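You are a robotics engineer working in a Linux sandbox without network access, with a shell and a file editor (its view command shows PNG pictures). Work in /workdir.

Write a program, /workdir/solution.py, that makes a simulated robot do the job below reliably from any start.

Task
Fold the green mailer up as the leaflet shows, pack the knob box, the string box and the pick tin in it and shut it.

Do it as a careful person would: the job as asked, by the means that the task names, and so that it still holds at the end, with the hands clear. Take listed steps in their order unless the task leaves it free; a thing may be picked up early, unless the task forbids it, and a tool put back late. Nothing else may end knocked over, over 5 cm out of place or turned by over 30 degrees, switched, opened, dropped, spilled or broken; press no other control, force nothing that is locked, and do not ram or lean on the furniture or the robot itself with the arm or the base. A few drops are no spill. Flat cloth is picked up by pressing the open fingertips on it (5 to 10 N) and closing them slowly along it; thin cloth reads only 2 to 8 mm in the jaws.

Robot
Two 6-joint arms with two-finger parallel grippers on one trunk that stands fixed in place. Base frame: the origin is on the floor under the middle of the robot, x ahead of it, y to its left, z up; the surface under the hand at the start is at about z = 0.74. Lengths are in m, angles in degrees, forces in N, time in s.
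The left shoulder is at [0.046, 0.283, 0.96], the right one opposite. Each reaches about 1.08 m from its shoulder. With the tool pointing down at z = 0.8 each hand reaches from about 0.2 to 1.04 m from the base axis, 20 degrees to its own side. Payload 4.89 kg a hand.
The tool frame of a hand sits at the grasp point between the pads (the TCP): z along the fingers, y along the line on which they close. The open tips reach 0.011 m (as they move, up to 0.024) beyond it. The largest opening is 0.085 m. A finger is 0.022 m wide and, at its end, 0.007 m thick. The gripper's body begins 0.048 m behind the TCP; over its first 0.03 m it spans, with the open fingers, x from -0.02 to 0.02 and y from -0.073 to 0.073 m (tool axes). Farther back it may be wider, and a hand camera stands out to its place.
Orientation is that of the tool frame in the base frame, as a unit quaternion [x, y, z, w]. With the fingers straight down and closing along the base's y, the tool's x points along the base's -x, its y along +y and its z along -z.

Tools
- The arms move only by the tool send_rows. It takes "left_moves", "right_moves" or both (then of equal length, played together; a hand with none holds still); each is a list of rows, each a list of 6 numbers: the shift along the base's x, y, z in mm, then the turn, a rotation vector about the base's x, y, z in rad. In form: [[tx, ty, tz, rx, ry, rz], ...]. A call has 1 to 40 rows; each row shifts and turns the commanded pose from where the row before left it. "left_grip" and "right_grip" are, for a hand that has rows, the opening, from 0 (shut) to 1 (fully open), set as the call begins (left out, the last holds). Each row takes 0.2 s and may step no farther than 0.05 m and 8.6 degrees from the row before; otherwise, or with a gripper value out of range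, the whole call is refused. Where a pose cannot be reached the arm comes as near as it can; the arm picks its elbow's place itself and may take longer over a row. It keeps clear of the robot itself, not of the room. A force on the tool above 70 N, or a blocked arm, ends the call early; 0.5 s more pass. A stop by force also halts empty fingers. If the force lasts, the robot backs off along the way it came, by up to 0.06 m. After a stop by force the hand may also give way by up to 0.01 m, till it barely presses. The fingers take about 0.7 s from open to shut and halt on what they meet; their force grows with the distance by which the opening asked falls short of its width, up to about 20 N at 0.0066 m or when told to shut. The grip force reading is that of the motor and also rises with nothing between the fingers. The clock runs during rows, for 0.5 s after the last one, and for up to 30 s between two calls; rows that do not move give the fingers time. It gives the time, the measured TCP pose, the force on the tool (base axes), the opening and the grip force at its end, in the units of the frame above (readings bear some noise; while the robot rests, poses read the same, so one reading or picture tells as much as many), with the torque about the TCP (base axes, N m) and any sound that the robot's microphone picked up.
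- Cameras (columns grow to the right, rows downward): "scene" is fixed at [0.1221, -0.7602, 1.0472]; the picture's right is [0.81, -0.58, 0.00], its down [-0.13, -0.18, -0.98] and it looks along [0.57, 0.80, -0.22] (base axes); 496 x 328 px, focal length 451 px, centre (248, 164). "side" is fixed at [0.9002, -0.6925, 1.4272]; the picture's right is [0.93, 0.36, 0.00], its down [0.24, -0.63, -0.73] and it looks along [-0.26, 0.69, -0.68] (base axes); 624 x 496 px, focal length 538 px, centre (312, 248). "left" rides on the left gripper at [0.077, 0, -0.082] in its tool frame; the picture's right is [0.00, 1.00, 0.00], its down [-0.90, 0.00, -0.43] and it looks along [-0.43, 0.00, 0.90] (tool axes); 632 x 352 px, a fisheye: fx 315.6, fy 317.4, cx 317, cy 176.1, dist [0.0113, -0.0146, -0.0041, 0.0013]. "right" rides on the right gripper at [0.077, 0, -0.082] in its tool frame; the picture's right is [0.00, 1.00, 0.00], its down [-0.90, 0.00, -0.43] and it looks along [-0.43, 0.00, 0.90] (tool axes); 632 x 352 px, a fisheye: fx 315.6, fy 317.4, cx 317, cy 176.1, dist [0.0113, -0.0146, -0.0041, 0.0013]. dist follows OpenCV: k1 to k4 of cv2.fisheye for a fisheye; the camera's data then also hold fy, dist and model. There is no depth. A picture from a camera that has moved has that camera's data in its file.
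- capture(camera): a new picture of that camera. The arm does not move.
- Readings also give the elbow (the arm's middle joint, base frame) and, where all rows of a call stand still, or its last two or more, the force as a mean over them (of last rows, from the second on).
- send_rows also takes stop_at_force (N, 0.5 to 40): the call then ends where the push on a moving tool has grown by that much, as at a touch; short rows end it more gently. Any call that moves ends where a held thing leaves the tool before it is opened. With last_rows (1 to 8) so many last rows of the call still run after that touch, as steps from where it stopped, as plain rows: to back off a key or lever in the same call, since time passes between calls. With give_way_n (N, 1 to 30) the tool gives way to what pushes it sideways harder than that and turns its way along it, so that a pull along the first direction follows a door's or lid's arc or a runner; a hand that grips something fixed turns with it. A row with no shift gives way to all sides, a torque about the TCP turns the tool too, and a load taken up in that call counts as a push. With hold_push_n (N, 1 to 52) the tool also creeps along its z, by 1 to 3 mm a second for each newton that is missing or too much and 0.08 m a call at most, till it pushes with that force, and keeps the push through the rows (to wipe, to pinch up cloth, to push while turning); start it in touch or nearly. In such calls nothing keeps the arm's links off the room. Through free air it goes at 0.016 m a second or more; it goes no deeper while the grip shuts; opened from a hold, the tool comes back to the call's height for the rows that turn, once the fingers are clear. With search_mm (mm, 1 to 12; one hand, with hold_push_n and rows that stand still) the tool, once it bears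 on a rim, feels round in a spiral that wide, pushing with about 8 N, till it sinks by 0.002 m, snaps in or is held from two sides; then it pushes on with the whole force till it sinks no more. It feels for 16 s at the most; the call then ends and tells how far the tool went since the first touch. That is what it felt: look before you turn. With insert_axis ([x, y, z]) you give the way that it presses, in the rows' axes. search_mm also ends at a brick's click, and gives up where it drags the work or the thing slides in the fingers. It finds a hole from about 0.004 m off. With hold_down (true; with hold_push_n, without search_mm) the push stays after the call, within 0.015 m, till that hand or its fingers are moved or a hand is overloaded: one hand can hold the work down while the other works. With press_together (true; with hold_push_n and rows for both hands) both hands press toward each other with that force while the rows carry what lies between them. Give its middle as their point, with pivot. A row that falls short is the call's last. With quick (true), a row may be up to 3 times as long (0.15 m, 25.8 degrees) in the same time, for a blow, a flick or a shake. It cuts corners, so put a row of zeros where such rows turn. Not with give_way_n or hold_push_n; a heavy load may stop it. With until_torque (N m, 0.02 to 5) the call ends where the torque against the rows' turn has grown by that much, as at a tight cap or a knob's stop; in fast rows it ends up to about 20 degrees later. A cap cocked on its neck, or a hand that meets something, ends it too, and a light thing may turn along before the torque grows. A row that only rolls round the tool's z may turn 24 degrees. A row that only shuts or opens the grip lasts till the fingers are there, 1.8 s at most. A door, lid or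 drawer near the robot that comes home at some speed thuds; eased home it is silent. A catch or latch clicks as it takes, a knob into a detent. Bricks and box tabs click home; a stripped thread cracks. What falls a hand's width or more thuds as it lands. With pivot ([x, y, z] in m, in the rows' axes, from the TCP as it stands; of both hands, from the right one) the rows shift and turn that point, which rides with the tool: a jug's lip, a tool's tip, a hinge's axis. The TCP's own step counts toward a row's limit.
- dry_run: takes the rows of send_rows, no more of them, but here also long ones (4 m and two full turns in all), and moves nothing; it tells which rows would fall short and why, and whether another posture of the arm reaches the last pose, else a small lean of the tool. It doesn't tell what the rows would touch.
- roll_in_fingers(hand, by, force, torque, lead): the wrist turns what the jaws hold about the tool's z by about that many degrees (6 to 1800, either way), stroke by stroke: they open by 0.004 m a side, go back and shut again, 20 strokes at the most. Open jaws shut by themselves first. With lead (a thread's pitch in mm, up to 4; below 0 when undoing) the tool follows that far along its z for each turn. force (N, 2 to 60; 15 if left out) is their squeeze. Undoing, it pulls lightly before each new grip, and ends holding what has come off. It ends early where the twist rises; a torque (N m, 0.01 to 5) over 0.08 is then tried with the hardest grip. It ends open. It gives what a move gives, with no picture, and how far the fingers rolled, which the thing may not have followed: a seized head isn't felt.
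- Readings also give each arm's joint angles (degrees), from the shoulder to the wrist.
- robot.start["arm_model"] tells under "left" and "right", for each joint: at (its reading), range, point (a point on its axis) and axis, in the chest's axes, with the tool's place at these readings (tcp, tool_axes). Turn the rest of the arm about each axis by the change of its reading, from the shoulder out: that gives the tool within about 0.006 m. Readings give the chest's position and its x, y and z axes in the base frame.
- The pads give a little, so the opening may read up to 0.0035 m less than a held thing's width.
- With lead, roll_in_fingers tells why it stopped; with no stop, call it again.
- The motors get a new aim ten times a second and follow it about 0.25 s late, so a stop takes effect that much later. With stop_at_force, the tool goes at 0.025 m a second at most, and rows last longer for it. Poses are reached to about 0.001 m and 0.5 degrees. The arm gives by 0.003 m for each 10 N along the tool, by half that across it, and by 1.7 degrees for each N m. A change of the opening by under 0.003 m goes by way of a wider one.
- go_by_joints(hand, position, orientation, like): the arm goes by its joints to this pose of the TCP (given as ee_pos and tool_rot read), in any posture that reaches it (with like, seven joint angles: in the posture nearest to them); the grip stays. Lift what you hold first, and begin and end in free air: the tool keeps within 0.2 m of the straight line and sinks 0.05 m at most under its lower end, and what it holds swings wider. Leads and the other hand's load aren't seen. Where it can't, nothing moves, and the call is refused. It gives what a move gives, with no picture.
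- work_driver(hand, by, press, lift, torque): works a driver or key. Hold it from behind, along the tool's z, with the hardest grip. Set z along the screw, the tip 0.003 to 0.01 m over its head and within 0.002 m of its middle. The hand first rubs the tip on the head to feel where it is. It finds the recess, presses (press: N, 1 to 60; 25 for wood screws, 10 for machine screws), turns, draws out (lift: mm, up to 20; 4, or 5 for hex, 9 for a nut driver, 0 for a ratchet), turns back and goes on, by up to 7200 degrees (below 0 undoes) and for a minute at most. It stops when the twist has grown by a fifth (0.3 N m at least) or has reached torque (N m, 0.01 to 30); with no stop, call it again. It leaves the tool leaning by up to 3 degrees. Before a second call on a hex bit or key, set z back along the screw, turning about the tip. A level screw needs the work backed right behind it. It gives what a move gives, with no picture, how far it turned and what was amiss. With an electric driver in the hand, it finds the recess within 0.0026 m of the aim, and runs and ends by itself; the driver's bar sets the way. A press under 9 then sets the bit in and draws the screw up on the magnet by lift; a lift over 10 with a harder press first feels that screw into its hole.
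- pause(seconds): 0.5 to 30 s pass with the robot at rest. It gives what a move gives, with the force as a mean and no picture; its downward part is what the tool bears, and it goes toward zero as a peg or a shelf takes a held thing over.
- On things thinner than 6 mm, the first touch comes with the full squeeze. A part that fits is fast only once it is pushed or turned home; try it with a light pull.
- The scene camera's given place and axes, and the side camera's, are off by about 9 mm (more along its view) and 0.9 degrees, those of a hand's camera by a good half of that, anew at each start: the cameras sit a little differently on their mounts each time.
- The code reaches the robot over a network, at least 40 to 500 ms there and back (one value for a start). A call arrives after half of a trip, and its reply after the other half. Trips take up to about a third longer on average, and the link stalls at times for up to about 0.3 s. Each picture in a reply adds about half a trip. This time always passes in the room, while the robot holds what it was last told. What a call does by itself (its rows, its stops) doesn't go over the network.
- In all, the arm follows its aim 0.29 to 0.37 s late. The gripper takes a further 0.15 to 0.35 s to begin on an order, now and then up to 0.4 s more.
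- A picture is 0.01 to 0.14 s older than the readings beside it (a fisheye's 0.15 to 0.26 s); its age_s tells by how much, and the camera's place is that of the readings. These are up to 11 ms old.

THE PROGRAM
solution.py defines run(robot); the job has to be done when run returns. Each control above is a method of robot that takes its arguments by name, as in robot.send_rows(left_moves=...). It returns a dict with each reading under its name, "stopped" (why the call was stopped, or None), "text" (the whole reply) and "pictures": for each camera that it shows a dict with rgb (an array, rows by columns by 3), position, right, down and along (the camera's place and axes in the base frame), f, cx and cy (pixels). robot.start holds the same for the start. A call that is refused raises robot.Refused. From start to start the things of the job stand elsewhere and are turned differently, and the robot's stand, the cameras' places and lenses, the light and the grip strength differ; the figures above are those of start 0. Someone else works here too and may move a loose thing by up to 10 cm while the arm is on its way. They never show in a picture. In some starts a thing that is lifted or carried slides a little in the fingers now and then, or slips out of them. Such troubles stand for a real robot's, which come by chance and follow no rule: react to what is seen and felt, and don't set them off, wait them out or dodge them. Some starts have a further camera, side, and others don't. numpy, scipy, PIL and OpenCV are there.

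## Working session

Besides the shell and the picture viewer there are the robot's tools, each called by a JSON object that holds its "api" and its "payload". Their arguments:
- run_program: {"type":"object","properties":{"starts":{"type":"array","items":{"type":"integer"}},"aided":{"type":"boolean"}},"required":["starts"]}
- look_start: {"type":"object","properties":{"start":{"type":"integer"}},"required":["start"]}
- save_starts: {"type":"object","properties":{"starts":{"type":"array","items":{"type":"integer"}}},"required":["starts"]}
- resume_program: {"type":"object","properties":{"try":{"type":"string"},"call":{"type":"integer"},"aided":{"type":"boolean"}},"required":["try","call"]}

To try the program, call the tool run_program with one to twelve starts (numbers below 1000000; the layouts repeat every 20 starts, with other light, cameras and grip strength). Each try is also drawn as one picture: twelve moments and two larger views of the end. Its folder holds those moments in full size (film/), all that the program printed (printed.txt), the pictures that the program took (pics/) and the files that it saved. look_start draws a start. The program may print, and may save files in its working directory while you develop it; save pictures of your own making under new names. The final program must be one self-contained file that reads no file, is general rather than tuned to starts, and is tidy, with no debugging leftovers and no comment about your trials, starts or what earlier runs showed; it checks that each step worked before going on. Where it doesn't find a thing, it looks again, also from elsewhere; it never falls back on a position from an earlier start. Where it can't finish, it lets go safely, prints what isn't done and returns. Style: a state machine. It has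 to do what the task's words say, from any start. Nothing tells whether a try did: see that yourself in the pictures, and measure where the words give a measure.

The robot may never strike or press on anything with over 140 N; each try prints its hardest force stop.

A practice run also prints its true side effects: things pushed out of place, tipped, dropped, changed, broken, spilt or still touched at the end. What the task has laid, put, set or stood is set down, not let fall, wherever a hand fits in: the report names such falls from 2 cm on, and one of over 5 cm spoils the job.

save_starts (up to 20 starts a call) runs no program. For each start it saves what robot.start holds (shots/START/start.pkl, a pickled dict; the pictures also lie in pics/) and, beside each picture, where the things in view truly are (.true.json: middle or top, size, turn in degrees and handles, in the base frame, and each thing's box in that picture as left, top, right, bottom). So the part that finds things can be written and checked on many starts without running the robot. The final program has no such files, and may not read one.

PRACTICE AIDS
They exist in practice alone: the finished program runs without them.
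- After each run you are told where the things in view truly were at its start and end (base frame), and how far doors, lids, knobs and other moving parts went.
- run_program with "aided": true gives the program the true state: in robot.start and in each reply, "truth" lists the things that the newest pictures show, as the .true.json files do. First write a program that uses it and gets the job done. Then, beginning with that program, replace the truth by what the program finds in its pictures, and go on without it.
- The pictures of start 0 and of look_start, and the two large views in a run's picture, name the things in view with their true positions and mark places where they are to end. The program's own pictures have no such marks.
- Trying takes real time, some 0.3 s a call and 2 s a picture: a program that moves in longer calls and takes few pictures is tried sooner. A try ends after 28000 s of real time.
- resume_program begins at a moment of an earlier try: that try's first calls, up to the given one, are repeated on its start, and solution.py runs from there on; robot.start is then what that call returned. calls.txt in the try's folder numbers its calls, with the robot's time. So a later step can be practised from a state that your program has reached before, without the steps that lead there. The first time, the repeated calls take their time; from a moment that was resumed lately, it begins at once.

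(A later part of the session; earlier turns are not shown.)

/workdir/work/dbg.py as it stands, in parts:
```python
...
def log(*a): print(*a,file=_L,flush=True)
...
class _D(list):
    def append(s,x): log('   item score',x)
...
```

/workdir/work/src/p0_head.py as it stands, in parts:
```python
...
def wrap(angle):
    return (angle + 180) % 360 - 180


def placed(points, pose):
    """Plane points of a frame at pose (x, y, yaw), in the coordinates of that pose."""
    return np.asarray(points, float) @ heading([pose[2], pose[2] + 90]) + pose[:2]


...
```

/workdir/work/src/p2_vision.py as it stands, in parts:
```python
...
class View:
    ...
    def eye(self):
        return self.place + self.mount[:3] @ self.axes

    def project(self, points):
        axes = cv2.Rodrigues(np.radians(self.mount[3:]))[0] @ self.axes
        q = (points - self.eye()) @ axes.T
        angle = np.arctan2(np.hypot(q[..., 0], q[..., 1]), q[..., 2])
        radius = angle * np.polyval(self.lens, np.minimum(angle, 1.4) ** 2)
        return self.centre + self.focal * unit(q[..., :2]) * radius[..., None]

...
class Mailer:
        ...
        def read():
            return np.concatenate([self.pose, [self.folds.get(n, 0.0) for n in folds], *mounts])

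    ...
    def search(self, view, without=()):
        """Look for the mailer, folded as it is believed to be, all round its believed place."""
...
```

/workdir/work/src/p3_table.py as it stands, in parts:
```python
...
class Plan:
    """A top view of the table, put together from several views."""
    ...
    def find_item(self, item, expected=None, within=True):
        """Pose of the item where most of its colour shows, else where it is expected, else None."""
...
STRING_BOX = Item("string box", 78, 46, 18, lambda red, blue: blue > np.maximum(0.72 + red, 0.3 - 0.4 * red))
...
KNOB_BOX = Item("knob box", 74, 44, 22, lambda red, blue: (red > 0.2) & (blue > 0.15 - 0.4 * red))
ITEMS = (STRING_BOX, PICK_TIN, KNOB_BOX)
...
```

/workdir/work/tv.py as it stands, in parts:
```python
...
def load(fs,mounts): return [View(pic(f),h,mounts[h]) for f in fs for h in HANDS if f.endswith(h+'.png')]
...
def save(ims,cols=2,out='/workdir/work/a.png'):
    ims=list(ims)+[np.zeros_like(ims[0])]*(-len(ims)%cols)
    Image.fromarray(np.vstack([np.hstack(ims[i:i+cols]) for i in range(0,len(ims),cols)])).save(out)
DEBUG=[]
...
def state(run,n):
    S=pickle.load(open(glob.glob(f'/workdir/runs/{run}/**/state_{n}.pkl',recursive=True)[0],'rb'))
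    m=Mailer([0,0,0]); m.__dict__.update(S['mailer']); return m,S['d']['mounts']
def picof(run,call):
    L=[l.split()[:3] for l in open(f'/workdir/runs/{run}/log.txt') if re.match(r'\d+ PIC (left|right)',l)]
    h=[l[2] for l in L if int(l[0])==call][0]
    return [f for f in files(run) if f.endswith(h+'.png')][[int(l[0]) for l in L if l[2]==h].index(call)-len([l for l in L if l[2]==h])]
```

```bash
cd /workdir/work; cat src/p7_states.py | sed -n 300,570p
```

```text
                arms.settle(hand, (120 * side, end, 125), stance((55 * side, 0)), step=3, rest=3)
                arms.go(hand, (120 * side, (start + end) / 2, 125), (200 * side, (start + end) / 2, 125), rest=0)
        require(min(mailer.folds["front"], mailer.folds["back"]) > 85, "the long walls do not stay upright")

    def fold_side(self, side):
        hand, arms, folds = HAND_ON[side], self.arms, self.mailer.folds
        outer, top, inner = ((name, side) for name in ("outer", "top", "inner"))

        def leaning(angle):
            return Rotation.from_euler("y", angle * side, degrees=True) * stance((0, -10))

        def about_hinge(angle, radius):
            x, z = (98.3, 1.5) + radius * heading(angle)
            return (x * side, -8, z), leaning(55)

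        if self.attempt:
            self.mailer.measure(self.inspect(side, {outer: (0, 96)}), inner, 0, 110)
        self.inspect(side)
        self.square_walls(side)
        if folds.get(outer, 0) < 25 and self.mailer.point(inner, 226 * side, 0)[2] < 11:
            self.lift_edge(side, inner, (225.6 * side, -25), 60, 10, 57)
            self.inspect(side, {inner: (0, 50)})
            require(folds[inner] > 9, "the side wall did not come off the table")
        arms.go(hand, ((250 * side, -8, 40), leaning(55)), rest=0)
        if folds.get(outer, 0) < 25:
            arms.go(hand, (244 * side, -8, 19), (240 * side, -8, 11),
                    *[about_hinge(a, np.interp(a, [4, 10, 25, 80], [119, 113, 108, 100]))
                      for a in np.linspace(4, 90, 16)], about_hinge(70, 105), about_hinge(45, 115),
                    step=14, rest=0)
        arms.go(hand, *map(about_hinge, (25, 12, 14), (115, 95, 58)),
                *[about_hinge(a, 52) for a in np.linspace(18, 78, 10)], (115 * side, -8, 42), step=12, rest=0)
        outer_finger = np.sign(leaning(0).apply([0, 1, 0])[0]) * side
        arms.use_tip(hand, 28, 14 * outer_finger)
        arms.go(hand, (124 * side, -8, 34), rest=5, grip=28)
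        arms.resync(hand)
        roll = ((121, 49, 55), (102, 50, 55), (101, 45, 45), (101, 36, 42), (100.5, 21, 0))
        folds.update({top: 45, inner: 65})
        arms.go(hand, *[((x * side, -8, z), leaning(lean)) for x, z, lean in roll], step=4, turn=4, rest=3)
        clicks, rolled_in = arms.clicks, arms.opening(hand) < 33
        for _ in range(7 if rolled_in else 1):  # Lift the tab over the floor, then draw it down into its slot.
            for opening, height in ((28, 21), (18, 25), (12, 28), (0, 28), (0, 17), (22, 20)):
                arms.use_tip(hand, max(opening, 9), max(opening, 9.6) / 2 * outer_finger)
                arms.go(hand, (100 * side, -8, height), step=2, rest=4, grip=opening)
            if arms.clicks > clicks:
                break
        self.press_tab_home(side)
        if arms.clicks > clicks:
            folds.update({outer: 90, top: 88, inner: 92})
        self.inspect(side, {outer: (30, 96)})
        require(arms.clicks > clicks and folds[outer] > 84, "the side wall did not lock")

    def press_tab_home(self, side):
        hand, arms = HAND_ON[side], self.arms
        arms.use_tip(hand)
        arms.go(hand, (95 * side, -8, 80), (130 * side, -30, 85), rest=0)
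        arms.go(hand, ((130 * side, -30, 85), stance((0, -10), (side, 0))), (93 * side, -15, 80),
                (93 * side, -15, 72), grip=0)
        arms.resync(hand)
        for height in (66, 64, 62, 60):
            arms.go(hand, (93 * side, -15, height), step=2, rest=3)
            if arms.force(hand)[2] > 9:
                break
        arms.go(hand, (93 * side, -15, 80), (160 * side, -35, 100), rest=0)

    # ------------------------------------------------------------ packing

    @staticmethod
    def way_in(x):
        """Past the front wall and under the tuck flap, down into the mailer."""
        steep = stance((0, -30))
        return [((x, -30, 92), steep), ((x, -4, 80), steep), ((x, -2, 50), steep), ((x, 1, 34), stance((0, -22)))]

    def look_inside(self, item):
        """The item's pose in the mailer, or None if it is not seen there."""
        self.arms.use_tip("left")
        self.arms.go("left", ((self.arms.tip("left")[0], -40, 150), stance((0, -15))),
                     ((0, -22, 150), stance()), grip=0)
        view = self.capture("left")
        require(self.mailer.follow([view]), "the mailer cannot be made out")
        view.clear[:] = 1  # The fingers hide none of the floor, and an item in its shade is as dark as they.
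        pose = Plan([view]).find_item(item)
        self.arms.go("left", ((0, -35, 140), stance((0, -28))), rest=0)
        if pose is not None:
            self.items[item] = pose
            if np.all(abs(self.item_pose(item)[:2]) < (90, 50)):
                return self.item_pose(item)
        return None

    def pose_inside(self, item):
        pose = self.look_inside(item)
        require(pose is not None, f"the {item.name} is not in the mailer")
        return pose

    def watch_from_aside(self):
        self.inspect(RIGHT)
        self.arms.go("right", ((270, -60, 140), stance((15, -12))))

    def pack(self, item, end):
        """Set the item down in the mailer and push it to that end (0: leave it in the middle)."""
        arms = self.arms
        self.watch_from_aside()
        if not self.attempt or self.look_inside(item) is None:
            x = 20 * end if end else (self.gap[LEFT] + self.gap[RIGHT]) / 2
            height = self.pick(item, 22, self.grip_margin())
            point, rotation = arms.aim("left")
            self.carry(item, *self.detour(point, rotation, point[2])[::-1], ((-260, -30, point[2]), stance((0, -22))))
            require(self.mailer.follow([self.capture("right")]), "the mailer cannot be made out")
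            self.carry(item, (-170, -30, point[2]))
            self.carry(item, ((-150, -30, 92), stance((0, -30))), *self.way_in(x))
            self.set_down(item, (x, 1), height + CARD, stance((0, -22)))
            arms.go("left", *self.way_in(x)[::-1], rest=0)
        pose = self.pose_inside(item)
        if end:
            self.push_to_end(item, pose, end)
        arms.go("left", (-170, -40, 130), rest=0)

    def push_to_end(self, item, pose, end):
        arms = self.arms
        square = stance((0, -22), heading(-90 - 11 * end))  # Sets the finger's sloping back along the item.
        for _ in range(3):
            if pose[0] * end + item.width / 2 > 73:
                break
            start, stop = pose[0] - end * (item.width / 2 + 20), end * (66 - item.width)
            y = np.clip(pose[1] + 4, 0, 12)
            arms.go("left", *self.way_in(start), ((start, y, 12), square))
            arms.settle("left", (stop, y, 12), square, step=5)
            arms.go("left", (stop - 5 * end, y, 12), *self.way_in(stop - 5 * end)[::-1], rest=0)
            pose = self.pose_inside(item)
        self.gap[end] = end * (footprint(item, pose)[:, 0] * end).min()
        require(self.gap[end] * end > 22, f"the {item.name} leaves no room in the middle")

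    def close_up(self):
        """Draw the outer items toward the middle one, for the lid's wings come down beside them."""
        if self.attempt:
            self.watch_from_aside()
        for item, end in ((STRING_BOX, RIGHT), (PICK_TIN, LEFT)):
            for force in (5, 4, 7, None):
                pose = self.pose_inside(item)
                reach = (footprint(item, pose)[:, 0] * end).max()
                if reach < 76 or force is None:
                    break
                x, by = pose[0] - 10 * end, end * (69 - reach)
                self.arms.go("left", *self.way_in(x), rest=0)
                self.drag("left", (x, np.clip(pose[1] + 8, 0, 14), CARD + item.height), (by, 0), force)
                self.arms.go("left", *self.way_in(x + by)[::-1], rest=0)
            require(reach < 82, f"the {item.name} lies in the way of the lid")
        self.arms.go("left", (-170, -40, 130), rest=0)

    # ------------------------------------------------------------ closing

    def fold_wing(self, side):
        hand, arms, folds, panel = HAND_ON[side], self.arms, self.mailer.folds, ("wing", side)

        def wing(angle):
            rotation = stance((55 * side, np.interp(angle, [0, 90], [5, -25])))
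            return on_flap((87.1 * side, 51.6, 112), (side, 0, 0), (0, -1, 0), angle, 38, rotation)

        self.inspect(side)
        self.steady(side, pinch_hold(-side), {panel: (-20, 120)})
        for bend in (180, 186, 192):
            if folds[panel] > 88:
                break
            arms.go(hand, ((200 * side, -30, 130), stance((30 * side, 0))), ((200 * side, 95, 125), wing(-25)[1]),
                    (125 * side, 95, 115), *map(wing, np.linspace(-25, bend, 22)), rest=3)
            arms.go(hand, *map(wing, np.linspace(bend, 70, 8)), (170 * side, 0, 120), rest=0)
            self.inspect(side, {panel: (-20, 120)})
        require(85 < folds[panel] < 110, "a wing of the lid does not stay folded in")

    def shut(self):
        """Take the tuck flap between the open fingers, lead it in behind the front wall and press."""
        arms, folds, gap = self.arms, self.mailer.folds, 34

        def leaning(angle):
            return stance((0, -angle), (1, 0))

        def on_lid(angle, radius):
            return np.array([0, *((50.5, 62.4) + radius * heading(90 + angle))])

        def on_tuck(lid, tuck, lean):
            return on_flap(on_lid(lid, 99.8), UP, (0, -1, 0), lid + tuck, 31, leaning(lean), 7)

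        far_finger = np.sign(leaning(0).apply([0, 1, 0])[1])
        self.mailer.fit(self.inspect(LEFT) + self.inspect(RIGHT))
        if folds["lid"] < 60:
            self.steady(RIGHT, rim_hold(LEFT))
            arms.use_tip("right", gap, -far_finger * (gap / 2 + 3.5))
            arms.go("right", ((190, 0, 240), leaning(0)), (0, 50, 240), on_tuck(-5, 22, 0), on_tuck(0, 47, 0),
                    grip=gap)
            arms.resync("right")
            arms.go("right", *map(on_tuck, (4, 8, 20, 35, 48, 58, 66), (70, 90, 95, 104, 120, 121, 121),
                                  (0, 5, 5, 10, 18, 28, 35)), step=3.5, rest=3)
            arms.use_tip("right", gap, far_finger * gap / 2)
            arms.go("right", (on_lid(69, 72), leaning(15)), (on_lid(73, 84), leaning(0)), step=3, turn=4)
        else:
            arms.use_tip("right", gap, far_finger * gap / 2)
            arms.go("right", ((190, -33, 140), leaning(0)), (0, -33, 140), (0, -33, 115), grip=gap)
        arms.settle("right", (0, -33, 60), leaning(0), step=2, touch=12)
        down = arms.tip("right")[2] < 66
        arms.go("right", (0, -33, 90), step=15, rest=0)
        if down and self.holds:  # The tuck flap has pushed the front wall out on its way down.
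            arms.go("right", (35, -80, 85), (35, -80, 52), (35, -73, 52), step=15)
            arms.settle("right", (35, -61, 52), leaning(0), step=2, touch=3)
            arms.go("right", (35, -80, 52), (35, -80, 100), step=15, rest=0)
        arms.go("right", (35, -45, 115), (130, -33, 125), rest=0)
        self.stand_by(LEFT)
        require(self.lid_lies_flat() and down, "the lid does not stay shut")

    def lid_lies_flat(self):
        """Whether no card is seen to stand up over the far front corner of the box."""
        mailer, shut = self.mailer, {"front": 88, "back": 90, "lid": 90, "tuck": 115}
        mailer.folds.update(shut)
        view = self.inspect(RIGHT, {"lid": (0, 94)})[0]
        if mailer.folds["lid"] < 60:
            return False
        mailer.folds.update(shut)
        mailer.fit([view])
        above = np.array([(*p, 75) for p in placed(lattice(-86, -80, -48, -40, 3), mailer.pose)])
        return sample(view.green, view.project(above)).mean() < 0.4


State = namedtuple("State", "goal action tries")
STATES = (
    State("find the mailer and the parts", Job.survey, 3),
    State("make room for the work", Job.clear_space, 6),
    State("turn the mailer to the robot", Job.place_blank, 5),
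    State("bring the parts within reach", Job.fetch_items, 2),
    State("measure the mailer's place", Job.calibrate, 2),
    State("fold up the front wall", Job.fold_front, 4),
    State("bend the tuck flap", Job.bend_tuck, 4),
    State("raise the back wall", Job.raise_back, 3),
    State("fold up the back wall", Job.fold_back, 3),
    State("fold in the right ears", lambda job: job.fold_ears(RIGHT), 3),
    State("fold in the left ears", lambda job: job.fold_ears(LEFT), 3),
    State("lock the right side wall", lambda job: job.fold_side(RIGHT), 4),
    State("lock the left side wall", lambda job: job.fold_side(LEFT), 4),
    State("pack the string box", lambda job: job.pack(STRING_BOX, RIGHT), 6),
    State("pack the pick tin", lambda job: job.pack(PICK_TIN, LEFT), 6),
    State("pack the knob box", lambda job: job.pack(KNOB_BOX, 0), 6),
    State("make room for the lid's wings", Job.close_up, 2),
    State("fold in the right wing", lambda job: job.fold_wing(RIGHT), 3),
    State("fold in the left wing", lambda job: job.fold_wing(LEFT), 3),
    State("shut the lid", Job.shut, 3),
)


def work_through(job, index=0):
    """Run the states in turn, each again where it fails; gives the states that are not done."""
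    while index < len(STATES) and job.attempt < STATES[index].tries:
        try:
            STATES[index].action(job)
            index, job.attempt = index + 1, 0
        except StepFailed as failure:
            print(f"Could not {STATES[index].goal}: {failure}.")
            job.attempt += 1
            try:
                job.back_off(let_go=job.attempt == STATES[index].tries)
            except StepFailed as trouble:
                print(f"Could not take the hands away: {trouble}.")
    return STATES[index:]


def run(robot):
    undone = work_through(Job(robot))
    if undone:
        print("Not done: " + ", ".join(state.goal for state in undone) + ".")
    else:
        print("The mailer is folded, packed and shut.")
```

```bash
cd /workdir/work; awk '/^==.*pack the knob/{on=1} on' /workdir/runs/048_start512/log.txt | grep -i "==\|PIC\|item score" | cut -c1-260 | head -24; cat > t4.py <<'E'
from tv import *
ims=[]
run='048_start512'
L=open(f'/workdir/runs/{run}/log.txt').read().split('\n'); on=False; k=0
for l in L:
    if l.startswith('=='): on='pack the knob' in l; n=l.split()[1]
    if on and 'PIC left' in l and k<6:
        M,mo=state(run,n); v=load([picof(run,int(l.split()[0]))],mo)[0]; k+=1
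        DEBUG.clear(); a=Plan([v]).find_item(KNOB_BOX); d1=list(DEBUG)
        im=v.rgb.clip(0,255).astype(np.uint8).copy()
        cs,_=cv2.findContours(np.uint8(v.clear<0.5),cv2.RETR_LIST,cv2.CHAIN_APPROX_NONE); cv2.drawContours(im,cs,-1,(0,255,255),1)
        v.clear[:]=1; DEBUG.clear(); b=Plan([v]).find_item(KNOB_BOX)
        print(l.split()[0],a,d1,b,DEBUG)
        for p,c in ((a,(255,0,255)),(b,(0,0,255))):
            if p is not None:
                q=placed(np.array([(-37,-22),(37,-22),(37,22),(-37,22)]),p); cv2.polylines(im,[np.int32(v.project(np.c_[q,[22]*4]))],True,c,1)
        ims.append(im)
save(ims)
E
python t4.py
```

```text
== 403 830s pack the knob box 0
405 PIC right
407 pack1515/pick L[-207.5  248.    48.5] F[ 0.   0.1 -0.3] w59.6 
408 PIC left
   item score (0.92, 0.96)
409 pack1515/pick L[-203.8  273.3   49.2] F[-0.2 -0.1 -0.2] w59.6 
410 PIC left
   item score (0.64, 0.66)
411 pack1515/pick L[-209.6  263.2   50.1] F[-0.3  0.3 -0.1] w59.6 
412 PIC left
   item score (0.73, 0.94)
413 pack1515/pick L[-203.4  276.7   45.8] F[ 0.1 -0.1 -0.1] w59.6 
414 PIC left
   item score (0.63, 0.67)
415 pack1515/pick L[-211.   265.8   47.7] F[-0.   0.  -0.2] w59.6 
416 PIC left
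   item score (0.73, 0.87)
== 422 879s pack the knob box 1
423 PIC right
426 PIC left
428 pack1515/pick L[-206.8  276.6   50.3] F[-0.3  0.2 -0.1] w60.4 
429 PIC left
   item score (0.63, 0.66)
430 pack1515/pick L[-210.9  265.4   47. ] F[ 0.2 -0.2 -0.3] w60.4 
408 [834.7  -9.8 168. ] [(0.92, 0.96)] [834.7  -9.8 168. ] [(0.94, 0.96)]
410 [825.3   1.3  25. ] [(0.64, 0.66)] [834.  -10.2 168. ] [(0.92, 0.96)]
412 [834.7  -9.5 168. ] [(0.73, 0.94)] [833.8 -10.2 169. ] [(0.86, 0.92)]
414 [825.8  -0.6  27. ] [(0.63, 0.67)] [834.9 -11.  169. ] [(0.9, 0.91)]
416 [834.7  -8.8 168. ] [(0.73, 0.87)] [833.8 -10.5 169. ] [(0.85, 0.93)]
426 None [] None []
```

View /workdir/work/a.png

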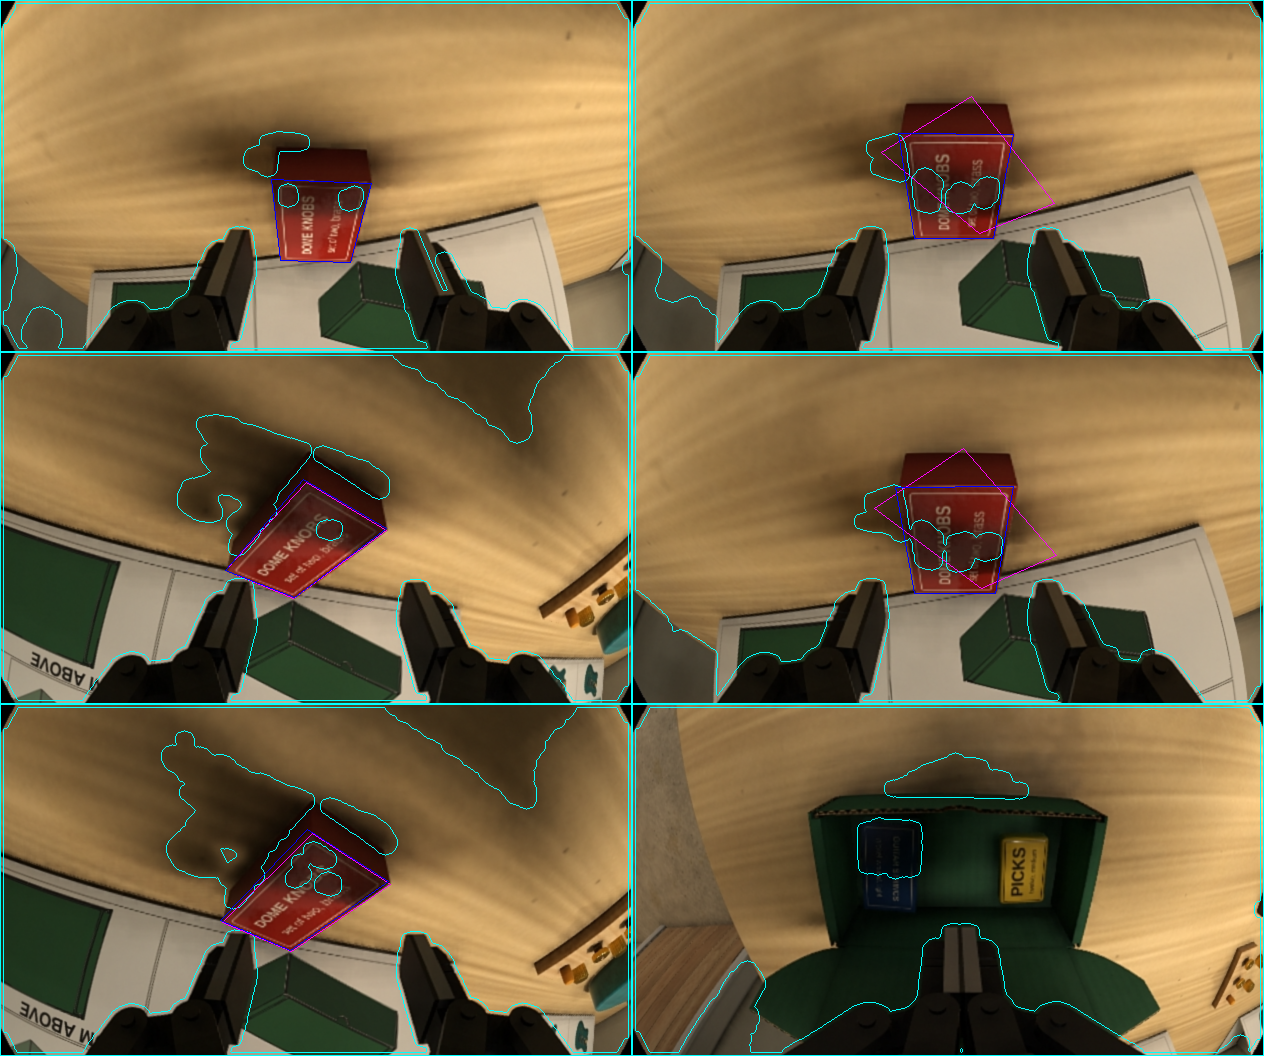

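```bash
cd /workdir/work; awk '/^==.*pack the string/{on=1} on' /workdir/runs/048_start202/log.txt | cut -c1-200 | head -24; cat dbg.py; cat > t4.py <<'E'
from tv import *
ims=[]
run='048_start202'
L=open(f'/workdir/runs/{run}/log.txt').read().split('\n'); on=False; k=0
for l in L:
    if l.startswith('=='): on='pack the string' in l; n=l.split()[1]
    if on and 'PIC left' in l and k<4:
        M,mo=state(run,n); v=load([picof(run,int(l.split()[0]))],mo)[0]; k+=1
        DEBUG.clear(); a=Plan([v]).find_item(STRING_BOX); d1=list(DEBUG)
        im=v.rgb.clip(0,255).astype(np.uint8).copy()
        print(l.split()[0],a,d1,v.eye())
        ims.append(im)
save(ims)
E
python t4.py
```

```text
== 349 715s pack the string box 0
350 pack1512/watch_from_aside/inspect/release/press  R[31.4 -8.6  6.1] F[ 0.5  4.4 13.7] w0.0
351 pack1512/watch_from_aside/inspect/release/press  R[30.7 -8.6  6.3] F[ 1.1 -1.2  6.8] w0.0
352 pack1512/watch_from_aside/inspect/release  R[159.3 -36.   90.2] F[ 0.6 -0.  -0.1] w0.0
353 pack1512/watch_from_aside/inspect/settle  R[191.9 -29.  126.5] F[ 0.2 -0.6 -0.1] w0.0
354 PIC right lT=88.8 lFE=89.4 lO=89.5
  SEE 354 r [0.66, 0.71, 0.73] [-0.2 -0.7  0.8] F=88 rFE=83(89) lFE=81(89) B=88 rI=92(84) rT=88(95) rO=93(90)
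355 pack1512/watch_from_aside  R[273.4 -57.7 141.2] F[ 0.3 -0.3  0. ] w0.0
356 pack1515/pick L[-291.7  191.1   47.9] F[-0.2  0.1 -0.1] w63.0 
357 PIC left
   item score (0.48, 0.0)
358 pack1515/pick/search_item L[-292.9  190.   280.6] F[-0.2 -0.5  0.3] w63.0 
359 pack1515/pick/search_item/views_from L[500.4 148.  279.8] F[-0.1 -0.2  0.1] w63.0 
360 PIC left
   item score (0.78, 0.77)
361 pack1515/pick L[-291.5  189.7   48.6] F[-0.   0.2 -0.5] w63.0 
362 PIC left
   item score (0.47, 0.01)
363 pack1515/pick/search_item L[-292.8  189.1  278.7] F[-0.1 -0.2  0.2] w63.0 
364 pack1515/pick/search_item/views_from L[498.3 151.7 280.3] F[-0.2 -0.  -0.1] w63.0 
365 PIC left
   item score (0.81, 0.72)
366 pack1515/pick L[-291.8  193.1   47.1] F[ 0.1  0.4 -0.3] w63.0 
367 PIC left


# ======== development wrapper
import pickle,zlib,base64,time,re,traceback,sys
np.set_printoptions(precision=1,suppress=True,linewidth=250)
_L=open('log.txt','w'); _T={}; _N=[0,0.]
def log(*a): print(*a,file=_L,flush=True)
_NM={'front wall':'front','back wall':'back','lid':'lid','tuck flap':'tuck'}
for _w,_s in (('left',-1),('right',1)):
    for _a,_b in (('lid wing','wing'),('front ear','front ear'),('back ear','back ear'),('outer wall','outer'),('wall top','top'),('inner wall','inner')): _NM[_w+' '+_a]=(_b,_s)
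def _sh(k): return {'front':'F','back':'B','lid':'LID','tuck':'TF'}[k] if isinstance(k,str) else 'lr'[k[1]>0]+''.join(w[0] for w in k[0].split()).upper()
def _who(): return '/'.join([f.name+(str(f.lineno) if i==0 else '') for i,f in enumerate([f for f in traceback.extract_stack() if 'solution' in f.filename and f.name not in ('run','work_through','<lambda>','act','send','move','go','send_rows','_who','capture','_insp','shift','_go')])])
class _R:
    def __init__(s,r): s.r=r; s.Refused=r.Refused; s.start=r.start; s.job=None; s.old={}
    def send_rows(s,**k):
        r=s.r.send_rows(**k); _N[0]+=1; _N[1]=r['clock']; a=s.job.arms; a.reading=r
        ex=[l for l in r['text'].split('\n') if not l.startswith(('left','right','chest','clock','stops so'))]
        log(_N[0],_who(),*[f"{h[0].upper()}{a.tip(h)} F{a.force(h)} w{a.opening(h):.1f}" if h+'_moves' in k else (f"({h[0]}F{a.force(h)})" if h in s.job.holds else '') for h in HANDS],*[e[:150] for e in ex])
        return r
    def capture(s,camera):
        r=s.r.capture(camera=camera); _N[0]+=1; ch=[]
        for k in list(_T): del _T[k]
        for t in r.get('truth',[]):
            n=t['name']
            if n[13:] in _NM:
                k=_NM[n[13:]]; _T[k]=t['now']
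                if abs(t['now']-s.old.get(k,0))>1: s.old[k]=t['now']; ch.append(f"{_sh(k)}={t['now']}")
            elif n in ('green mailer','knob box','string box','pick tin'):
                _T[n]=np.r_[np.array(t['centre'])*1000,t['yaw'],t['tilt']]
                if abs(_T[n]-s.old.get(n,0)).max()>1.5: s.old[n]=_T[n]; ch.append(f"{n}{np.r_[unplaced(_T[n][:2],s.job.frame()),_T[n][2],wrap(t['yaw']-s.job.frame()[2]),t['tilt']]}")
        log(_N[0],'PIC',camera,*ch); return r
_fit=Mailer.fit; _S=[]
def _f(s,*a,**k): r=_fit(s,*a,**k); _S.append(round(float(r),2)); return r
Mailer.fit=_f; _oi=Workplace.inspect
def _insp(s,side,ranges=None,*a,**k):
    _S.clear()
    try: return _oi(s,side,ranges,*a,**k)
    finally:
        m=s.mailer; t=_T.get('green mailer')
        log('  SEE',_N[0],HAND_ON[side][0],_S,m.pose if t is None else np.r_[unplaced(t[:2],m.pose),wrap(t[3]-m.pose[2])],*[f"{_sh(k)}={v:.0f}"+(f"({_T[k]:.0f})" if k in _T else '') for k,v in m.folds.items() if k in (ranges or {}) or (abs(_T[k]-v)>2.5 if k in _T else k in ('front','back'))])
Workplace.inspect=_insp
class _D(list):
    def append(s,x): log('   item score',x)
DEBUG=_D()
def _dump(job,i):
    d={k:v for k,v in job.__dict__.items() if k not in ('robot','arms','mailer','layout','items','holds')}
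    pickle.dump(dict(i=i,d=d,sent=job.arms.sent,offset=job.arms.offset,reading={k:v for k,v in job.arms.reading.items() if k not in('pictures','truth','arm_model')},mailer=job.mailer and job.mailer.__dict__,
        layout=job.layout and (job.layout.corner,np.uint8(np.minimum(job.layout.room,250)),np.uint8(np.minimum(job.layout.headroom,250))),items={k.name:v for k,v in job.items.items()},holds={k:tuple(v) for k,v in job.holds.items()}),open(f'state_{_N[0]}.pkl','wb'))
def run(robot):
    global STATES
    R=_R(robot); i0=0
    global RESUME
    if robot.start.get('clock',9)<1: RESUME=None
    if RESUME:
        S=pickle.loads(zlib.decompress(base64.b64decode(RESUME[1]))); _N[0]=RESUME[0]; R.start=S['reading']
    job=R.job=Job(R)
    if RESUME:
        i0=S['i']; job.__dict__.update(S['d']); job.arms.sent=S['sent']; job.arms.offset=S['offset']; job.mailer=Mailer([0,0,0]); job.mailer.__dict__.update(S['mailer'])
        job.layout=L=Layout.__new__(Layout); L.plan=Plan([]); L.corner=S['layout'][0]; L.room,L.headroom=map(np.float32,S['layout'][1:])
        job.items={k:S['items'][k.name] for k in ITEMS}; job.holds={k:Hold(*v) for k,v in S['holds'].items()}
        if 'experiment' in globals(): return experiment(job,robot)
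    class Stop(Exception): pass
    fails=[0]
    def wrapped(i,st):
        def act(job):
            _dump(job,i); log('==',_N[0],f'{_N[1]:.0f}s',st.goal,job.attempt)
            if i>=UNTIL or fails[0]>=FAILS: raise Stop
            try: return st.action(job)
            except StepFailed as e:
                log('!! FAIL',e); fails[0]+=not any(w in str(e) for w in('missed','left the fingers')); raise
        return st._replace(action=act)
    STATES=tuple(wrapped(i,s) for i,s in enumerate(STATES))
    try: print('undone',[s.goal for s in work_through(job,i0)][:1])
    except Stop: print('stop')
357 None [] [641.9  62.  117.8]
360 [678.5 174.2  73. ] [(0.78, 0.77)] [410.8 151.1 380.2]
362 None [] [638.3  62.5 118.6]
365 [679.2 174.5  74. ] [(0.81, 0.72)] [409.  154.9 380.6]
```

View /workdir/work/a.png

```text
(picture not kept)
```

```bash
cd /workdir/work; cat src/p0_head.py src/p5_arms.py
```

```text
"""Fold the green mailer, pack the three parts in it and shut it.

Lengths are in mm, angles in degrees and forces in N. "Table" coordinates are the base frame
with z = 0 on the table top. "Mailer" coordinates have their origin under the middle of the
mailer's floor, x along its long side and y toward the lid.
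"""
from collections import namedtuple

import cv2
import numpy as np
from scipy import ndimage
from scipy.spatial.transform import Rotation

TABLE_TOP = np.array([0.0, 0.0, 740.0])
TABLE_DEPTH = 700  # As far in as things may lie; the leaflets stand behind that.
UP = (0, 0, 1)
HANDS = ("left", "right")


class StepFailed(Exception):
    """A step did not have the effect that it should have had."""


def unit(v):
    v = np.asarray(v, float)
    return v / (np.linalg.norm(v, axis=-1, keepdims=True) + 1e-12)


def heading(angle):
    return np.stack([np.cos(np.radians(angle)), np.sin(np.radians(angle))], -1)


def wrap(angle):
    return (angle + 180) % 360 - 180


def placed(points, pose):
    """Plane points of a frame at pose (x, y, yaw), in the coordinates of that pose."""
    return np.asarray(points, float) @ heading([pose[2], pose[2] + 90]) + pose[:2]


def unplaced(points, pose):
    return (np.asarray(points, float) - pose[:2]) @ heading([pose[2], pose[2] + 90]).T


# ---------------------------------------------------------------- moving the hands

def stance(lean=(0, 0), camera=(0, -1)):
    """Fingers down with the camera on that side, the hand leaning toward x and y by `lean`."""
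    x, z = unit([*camera, 0]), np.array([0, 0, -1.0])
    upright = Rotation.from_matrix(np.array([x, np.cross(z, x), z]).T)
    return Rotation.from_rotvec(np.radians([-lean[1], lean[0], 0])) * upright


def blend(a, b, part):
    return Rotation.from_rotvec((b * a.inv()).as_rotvec() * min(part, 1)) * a


def tip_extent(rotation, direction, thickness=14):
    """How far the fingertips stand out from their middle in that direction."""
    return abs(rotation.inv().apply(direction)) @ [11, thickness / 2, 0]


class Arms:
    """Moves the fingertips along paths that are given in the frame that `frame()` tells."""

    def __init__(self, robot, frame):
        self.robot, self.frame, self.reading = robot, frame, robot.start
        self.sent = {hand: self.tcp(hand) for hand in HANDS}
        self.offset, self.clicks = {}, 0
        for hand in HANDS:
            self.use_tip(hand, 85)

    def use_tip(self, hand, opening=0, aside=0):
        """Steer by the point level with the tips at that opening, `aside` along the jaws' line."""
        self.offset[hand] = np.array([0, aside, np.sqrt(57.5 ** 2 - (opening / 2 - 5.7) ** 2) - 33.2])

    def tcp(self, hand):
        return (np.array(self.reading[hand + "_ee_pos"]) * 1000 - TABLE_TOP,
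                Rotation.from_quat(self.reading[hand + "_tool_rot"]))

    def axes(self):
        x, y, yaw = self.frame()
        return np.array([x, y, 0]), Rotation.from_euler("z", yaw, degrees=True)

    def local(self, hand, pose):
        origin, turn = self.axes()
        return turn.inv().apply(pose[0] + pose[1].apply(self.offset[hand]) - origin), turn.inv() * pose[1]

    def tip(self, hand):
        return self.local(hand, self.tcp(hand))[0]

    def aim(self, hand):
        return self.local(hand, self.sent[hand])

    def force(self, hand):
        force = self.reading.get(hand + "_mean force", self.reading[hand + "_force"])
        return self.axes()[1].inv().apply(force)

    def opening(self, hand):
        return self.reading[hand + "_gripper_width"] * 1000

    def resync(self, hand):
        """Count further moves from where the hand is, rather than from where it was sent."""
        self.sent[hand] = self.tcp(hand)

    def poses(self, paths, step, turn):
        """TCP poses, one for each row, along paths of points or (point, rotation) pairs."""
        origin, axes = self.axes()
        now, poses = {hand: self.aim(hand) for hand in paths}, {hand: [] for hand in paths}
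        for i in range(max(map(len, paths.values()))):
            goals, count = {}, 1
            for hand, path in paths.items():
                goal = path[min(i, len(path) - 1)]
                point, rotation = goal if len(goal) == 2 else (goal, now[hand][1])
                goals[hand] = np.array(point, float), rotation
                count = max(count, np.ceil(np.linalg.norm(point - now[hand][0]) / step - 1e-6),
                            np.ceil(np.degrees((rotation * now[hand][1].inv()).magnitude()) / turn))
            for hand, (point, rotation) in now.items():
                for part in np.arange(1, count + 1) / count:
                    tool = axes * blend(rotation, goals[hand][1], part)
                    tip = origin + axes.apply(point + (goals[hand][0] - point) * part)
                    poses[hand].append((tip - tool.apply(self.offset[hand]), tool))
            now = goals
        return poses

    def move(self, paths, step=30, turn=7, rest=2, grip=None, touch=None, carrying=False, resumes=8):
        """Run the hands' paths together; tells whether they ran to the end.

        They end early at a touch of that many N, or where a carried thing leaves the fingers.
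        After a stop that did not hinder these hands, they go on from where they are.
        """
        options = {} if touch is None else {"stop_at_force": touch}
        if grip is not None:
            options.update({hand + "_grip": min(1.0, grip / 85) for hand in paths})
        poses = {hand: row + row[-1:] * rest for hand, row in self.poses(paths, step, turn).items()}
        for first in range(0, len(next(iter(poses.values()))), 40):
            batch = {hand: row[first:first + 40] for hand, row in poses.items()}
            if self.send(batch, options):
                continue
            lost = "left the tool" in self.reading["text"]
            reason = self.reading["stopped"]
            self.renew_holds(paths)
            if (carrying and lost) or touch is not None:
                return False
            hindered = any(hand + " hand" in reason or np.linalg.norm(self.force(hand)) > 10 for hand in paths)
            if (hindered and not lost) or not resumes:
                raise StepFailed(f"a move was stopped ({reason})")
            done = first + np.argmin(sum(np.linalg.norm([p - self.sent[hand][0] for p, _ in row], axis=1)
                                         for hand, row in batch.items()))
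            return self.move({hand: [self.local(hand, pose) for pose in row[done:]]
                              for hand, row in poses.items()}, step + 1, turn + 1, 1, grip,
                             carrying=carrying, resumes=resumes - 1)
        for hand in paths:
            if np.linalg.norm(self.tip(hand) - self.aim(hand)[0]) > 15 + np.linalg.norm(self.force(hand)):
                self.resync(hand)
                raise StepFailed(f"the {hand} hand did not get where it was sent")
        return True

    def send(self, poses, options):
        rows = {hand + "_moves": [[*map(float, b[0] - a[0]), *map(float, (b[1] * a[1].inv()).as_rotvec())]
                                  for a, b in zip([self.sent[hand]] + row, row)]
                for hand, row in poses.items()}
        try:
            self.reading = self.robot.send_rows(**rows, **options)
        except self.robot.Refused as refusal:
            raise StepFailed(f"a move was refused ({refusal})") from refusal
        self.sent.update({hand: row[-1] for hand, row in poses.items()})
        self.clicks += "click" in self.reading["text"]
        return not self.reading["stopped"]

    def renew_holds(self, stopped_hands):
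        """A stop takes the push off both hands: send the one that stood still back to its aim."""
        still = {hand: [self.aim(hand)] for hand in HANDS if hand not in stopped_hands
                 and np.linalg.norm(self.tip(hand) - self.aim(hand)[0]) > 3}
        for tries_left in (2, 1, 0):
            for hand in HANDS:
                self.resync(hand)
            if not (still and tries_left) or self.send(self.poses(still, 4, 7), {}):
                return

    def go(self, hand, *path, **how):
        return self.move({hand: path}, **how)

    def shift(self, hand, by, **how):
        return self.go(hand, self.aim(hand)[0] + by, **how)

    def set_grip(self, hand, opening):
        self.shift(hand, (0, 0, 0), rest=5, grip=opening)

    def settle(self, hand, point, rotation, **how):
        self.resync(hand)
        return self.go(hand, (point, rotation), **how)

    def hop(self, hand, point, rotation, height, **how):
        """Rise to that height, cross over and come down on the point."""
        upright = self.aim(hand)[1]
        self.resync(hand)
        x, y, z = self.tip(hand)
        self.go(hand, ((x, y, max(z, height)), upright), ((*point[:2], height), rotation), point, **how)

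    def press(self, wanted, stride=3, tolerance=2, rounds=4):
        """Step until the forces on the hands are as wanted (nan: any); tells whether they are."""
        for left in range(rounds, -1, -1):
            errors = {hand: np.nan_to_num(self.force(hand) - force) for hand, force in wanted.items()}
            if max(abs(error).max() for error in errors.values()) < tolerance:
                return True
            if left:
                self.move({hand: [self.aim(hand)[0] + np.clip(error * [0.25, 0.25, 0.3], -stride, stride)]
                           for hand, error in errors.items()}, rest=3)
        return False
```

```bash
cd /workdir/work; cat > t4.py <<'E'
from tv import *
from multiprocessing import Pool
jobs=[]
for d in sorted(glob.glob('/workdir/runs/04[1348]_*')):
    run=d.split('/')[-1]; L=open(d+'/log.txt').read().split('\n'); it=None
    for i,l in enumerate(L):
        if l.startswith('=='):
            it=[k for k in range(3) if 'pack the '+ITEMS[k].name in l]; n=l.split()[1]
            if int(l.split()[-1])>1: it=None
        if it and 'PIC left' in l and re.search(r'/pick L',L[i-1]): jobs.append((run,n,int(l.split()[0]),it[0]))
def f(j):
    run,n,c,k=j; M,mo=state(run,n); v=load([picof(run,c)],mo)[0]; r=[]
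    for rows in (0,int(.6*len(v.clear)),9999):
        v.clear[:rows]=1; DEBUG.clear(); a=Plan([v]).find_item(ITEMS[k]); r.append((a,DEBUG[-1] if DEBUG else (0,0)))
    return r
cv2.setNumThreads(1)
with Pool(8) as p: R=p.map(f,jobs)
print(len(R))
for m in range(3): print(m,np.percentile([r[m][1][0] for r in R],[2,5,10,25,50])*100,sum(r[m][0] is None for r in R))
for j,r in zip(jobs,R):
    P=[x[0] for x in r]
    if any(x is None for x in P) or max(np.linalg.norm((P[0]-x)[:2]) for x in P)>2.5 or max(abs(wrap(2*(P[0]-x)[2])) for x in P)>6: print(j,r)
E
python t4.py | cut -c1-260
```

```text
133
0 [ 0.   0.  63.2 84.  89. ] 10
1 [ 0.   0.  76.4 84.  94. ] 10
2 [ 0.   0.  76.4 85.  94. ] 10
('041_start110', '344', 349, 1) [(array([745.5, 108.8,  57. ]), (0.87, 0.93)), (array([747.2, 111.2,  56. ]), (0.8, 0.84)), (array([747.2, 111.2,  56. ]), (0.8, 0.84))]
('043_start100', '418', 423, 1) [(array([764.8,  28.8,  63. ]), (0.88, 0.98)), (array([766.5,  31.2,  63. ]), (0.88, 0.9)), (array([766.5,  31.2,  63. ]), (0.88, 0.9))]
('044_start203', '428', 433, 1) [(array([797.5, 120.1,  49. ]), (0.86, 0.98)), (array([799.2, 122.5,  51. ]), (0.78, 0.87)), (array([799.2, 122.5,  51. ]), (0.78, 0.87))]
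('044_start216', '374', 379, 1) [(array([433.8, 256.1,   3. ]), (0.84, 0.87)), (array([436.8, 256.1,   4. ]), (0.75, 0.76)), (array([436.8, 256.1,   4. ]), (0.75, 0.76))]
('048_start202', '349', 357, 0) [(None, (0, 0)), (None, (0, 0)), (None, (0, 0))]
('048_start202', '349', 362, 0) [(None, (0, 0)), (None, (0, 0)), (None, (0, 0))]
('048_start202', '349', 367, 0) [(None, (0, 0)), (None, (0, 0)), (None, (0, 0))]
('048_start202', '349', 372, 0) [(None, (0, 0)), (None, (0, 0)), (None, (0, 0))]
('048_start202', '349', 377, 0) [(None, (0, 0)), (None, (0, 0)), (None, (0, 0))]
('048_start202', '386', 393, 0) [(None, (0, 0)), (None, (0, 0)), (None, (0, 0))]
('048_start202', '386', 398, 0) [(None, (0, 0)), (None, (0, 0)), (None, (0, 0))]
('048_start202', '386', 403, 0) [(None, (0, 0)), (None, (0, 0)), (None, (0, 0))]
('048_start202', '386', 408, 0) [(None, (0, 0)), (None, (0, 0)), (None, (0, 0))]
('048_start202', '386', 413, 0) [(None, (0, 0)), (None, (0, 0)), (None, (0, 0))]
('048_start512', '403', 410, 2) [(array([825.3,   1.3,  25. ]), (0.64, 0.66)), (array([834. , -10.2, 168. ]), (0.92, 0.96)), (array([834. , -10.2, 168. ]), (0.92, 0.96))]
('048_start512', '403', 414, 2) [(array([825.8,  -0.6,  27. ]), (0.63, 0.67)), (array([834.5, -11. , 169. ]), (0.9, 0.91)), (array([834.9, -11. , 169. ]), (0.9, 0.91))]
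('048_start512', '422', 429, 2) [(array([825.8,   0.8,  26. ]), (0.63, 0.66)), (array([833.8, -10.2, 168. ]), (0.91, 0.96)), (array([833.8, -10.2, 168. ]), (0.91, 0.96))]
('048_start512', '422', 431, 2) [(array([834.7,  -9.5, 166. ]), (0.71, 0.89)), (array([833.8, -10.2, 169. ]), (0.82, 0.93)), (array([833.8, -10.5, 170. ]), (0.85, 0.93))]
('048_start512', '422', 433, 2) [(array([826.2,  -1. ,  27. ]), (0.63, 0.7)), (array([834.5, -10.2, 169. ]), (0.91, 0.93)), (array([834.5, -10.2, 169. ]), (0.91, 0.93))]
('048_start512', '422', 437, 2) [(array([825.8,  -0.6,  27. ]), (0.62, 0.68)), (array([834.5, -10.2, 169. ]), (0.91, 0.92)), (array([834.5, -10.2, 169. ]), (0.91, 0.92))]
```

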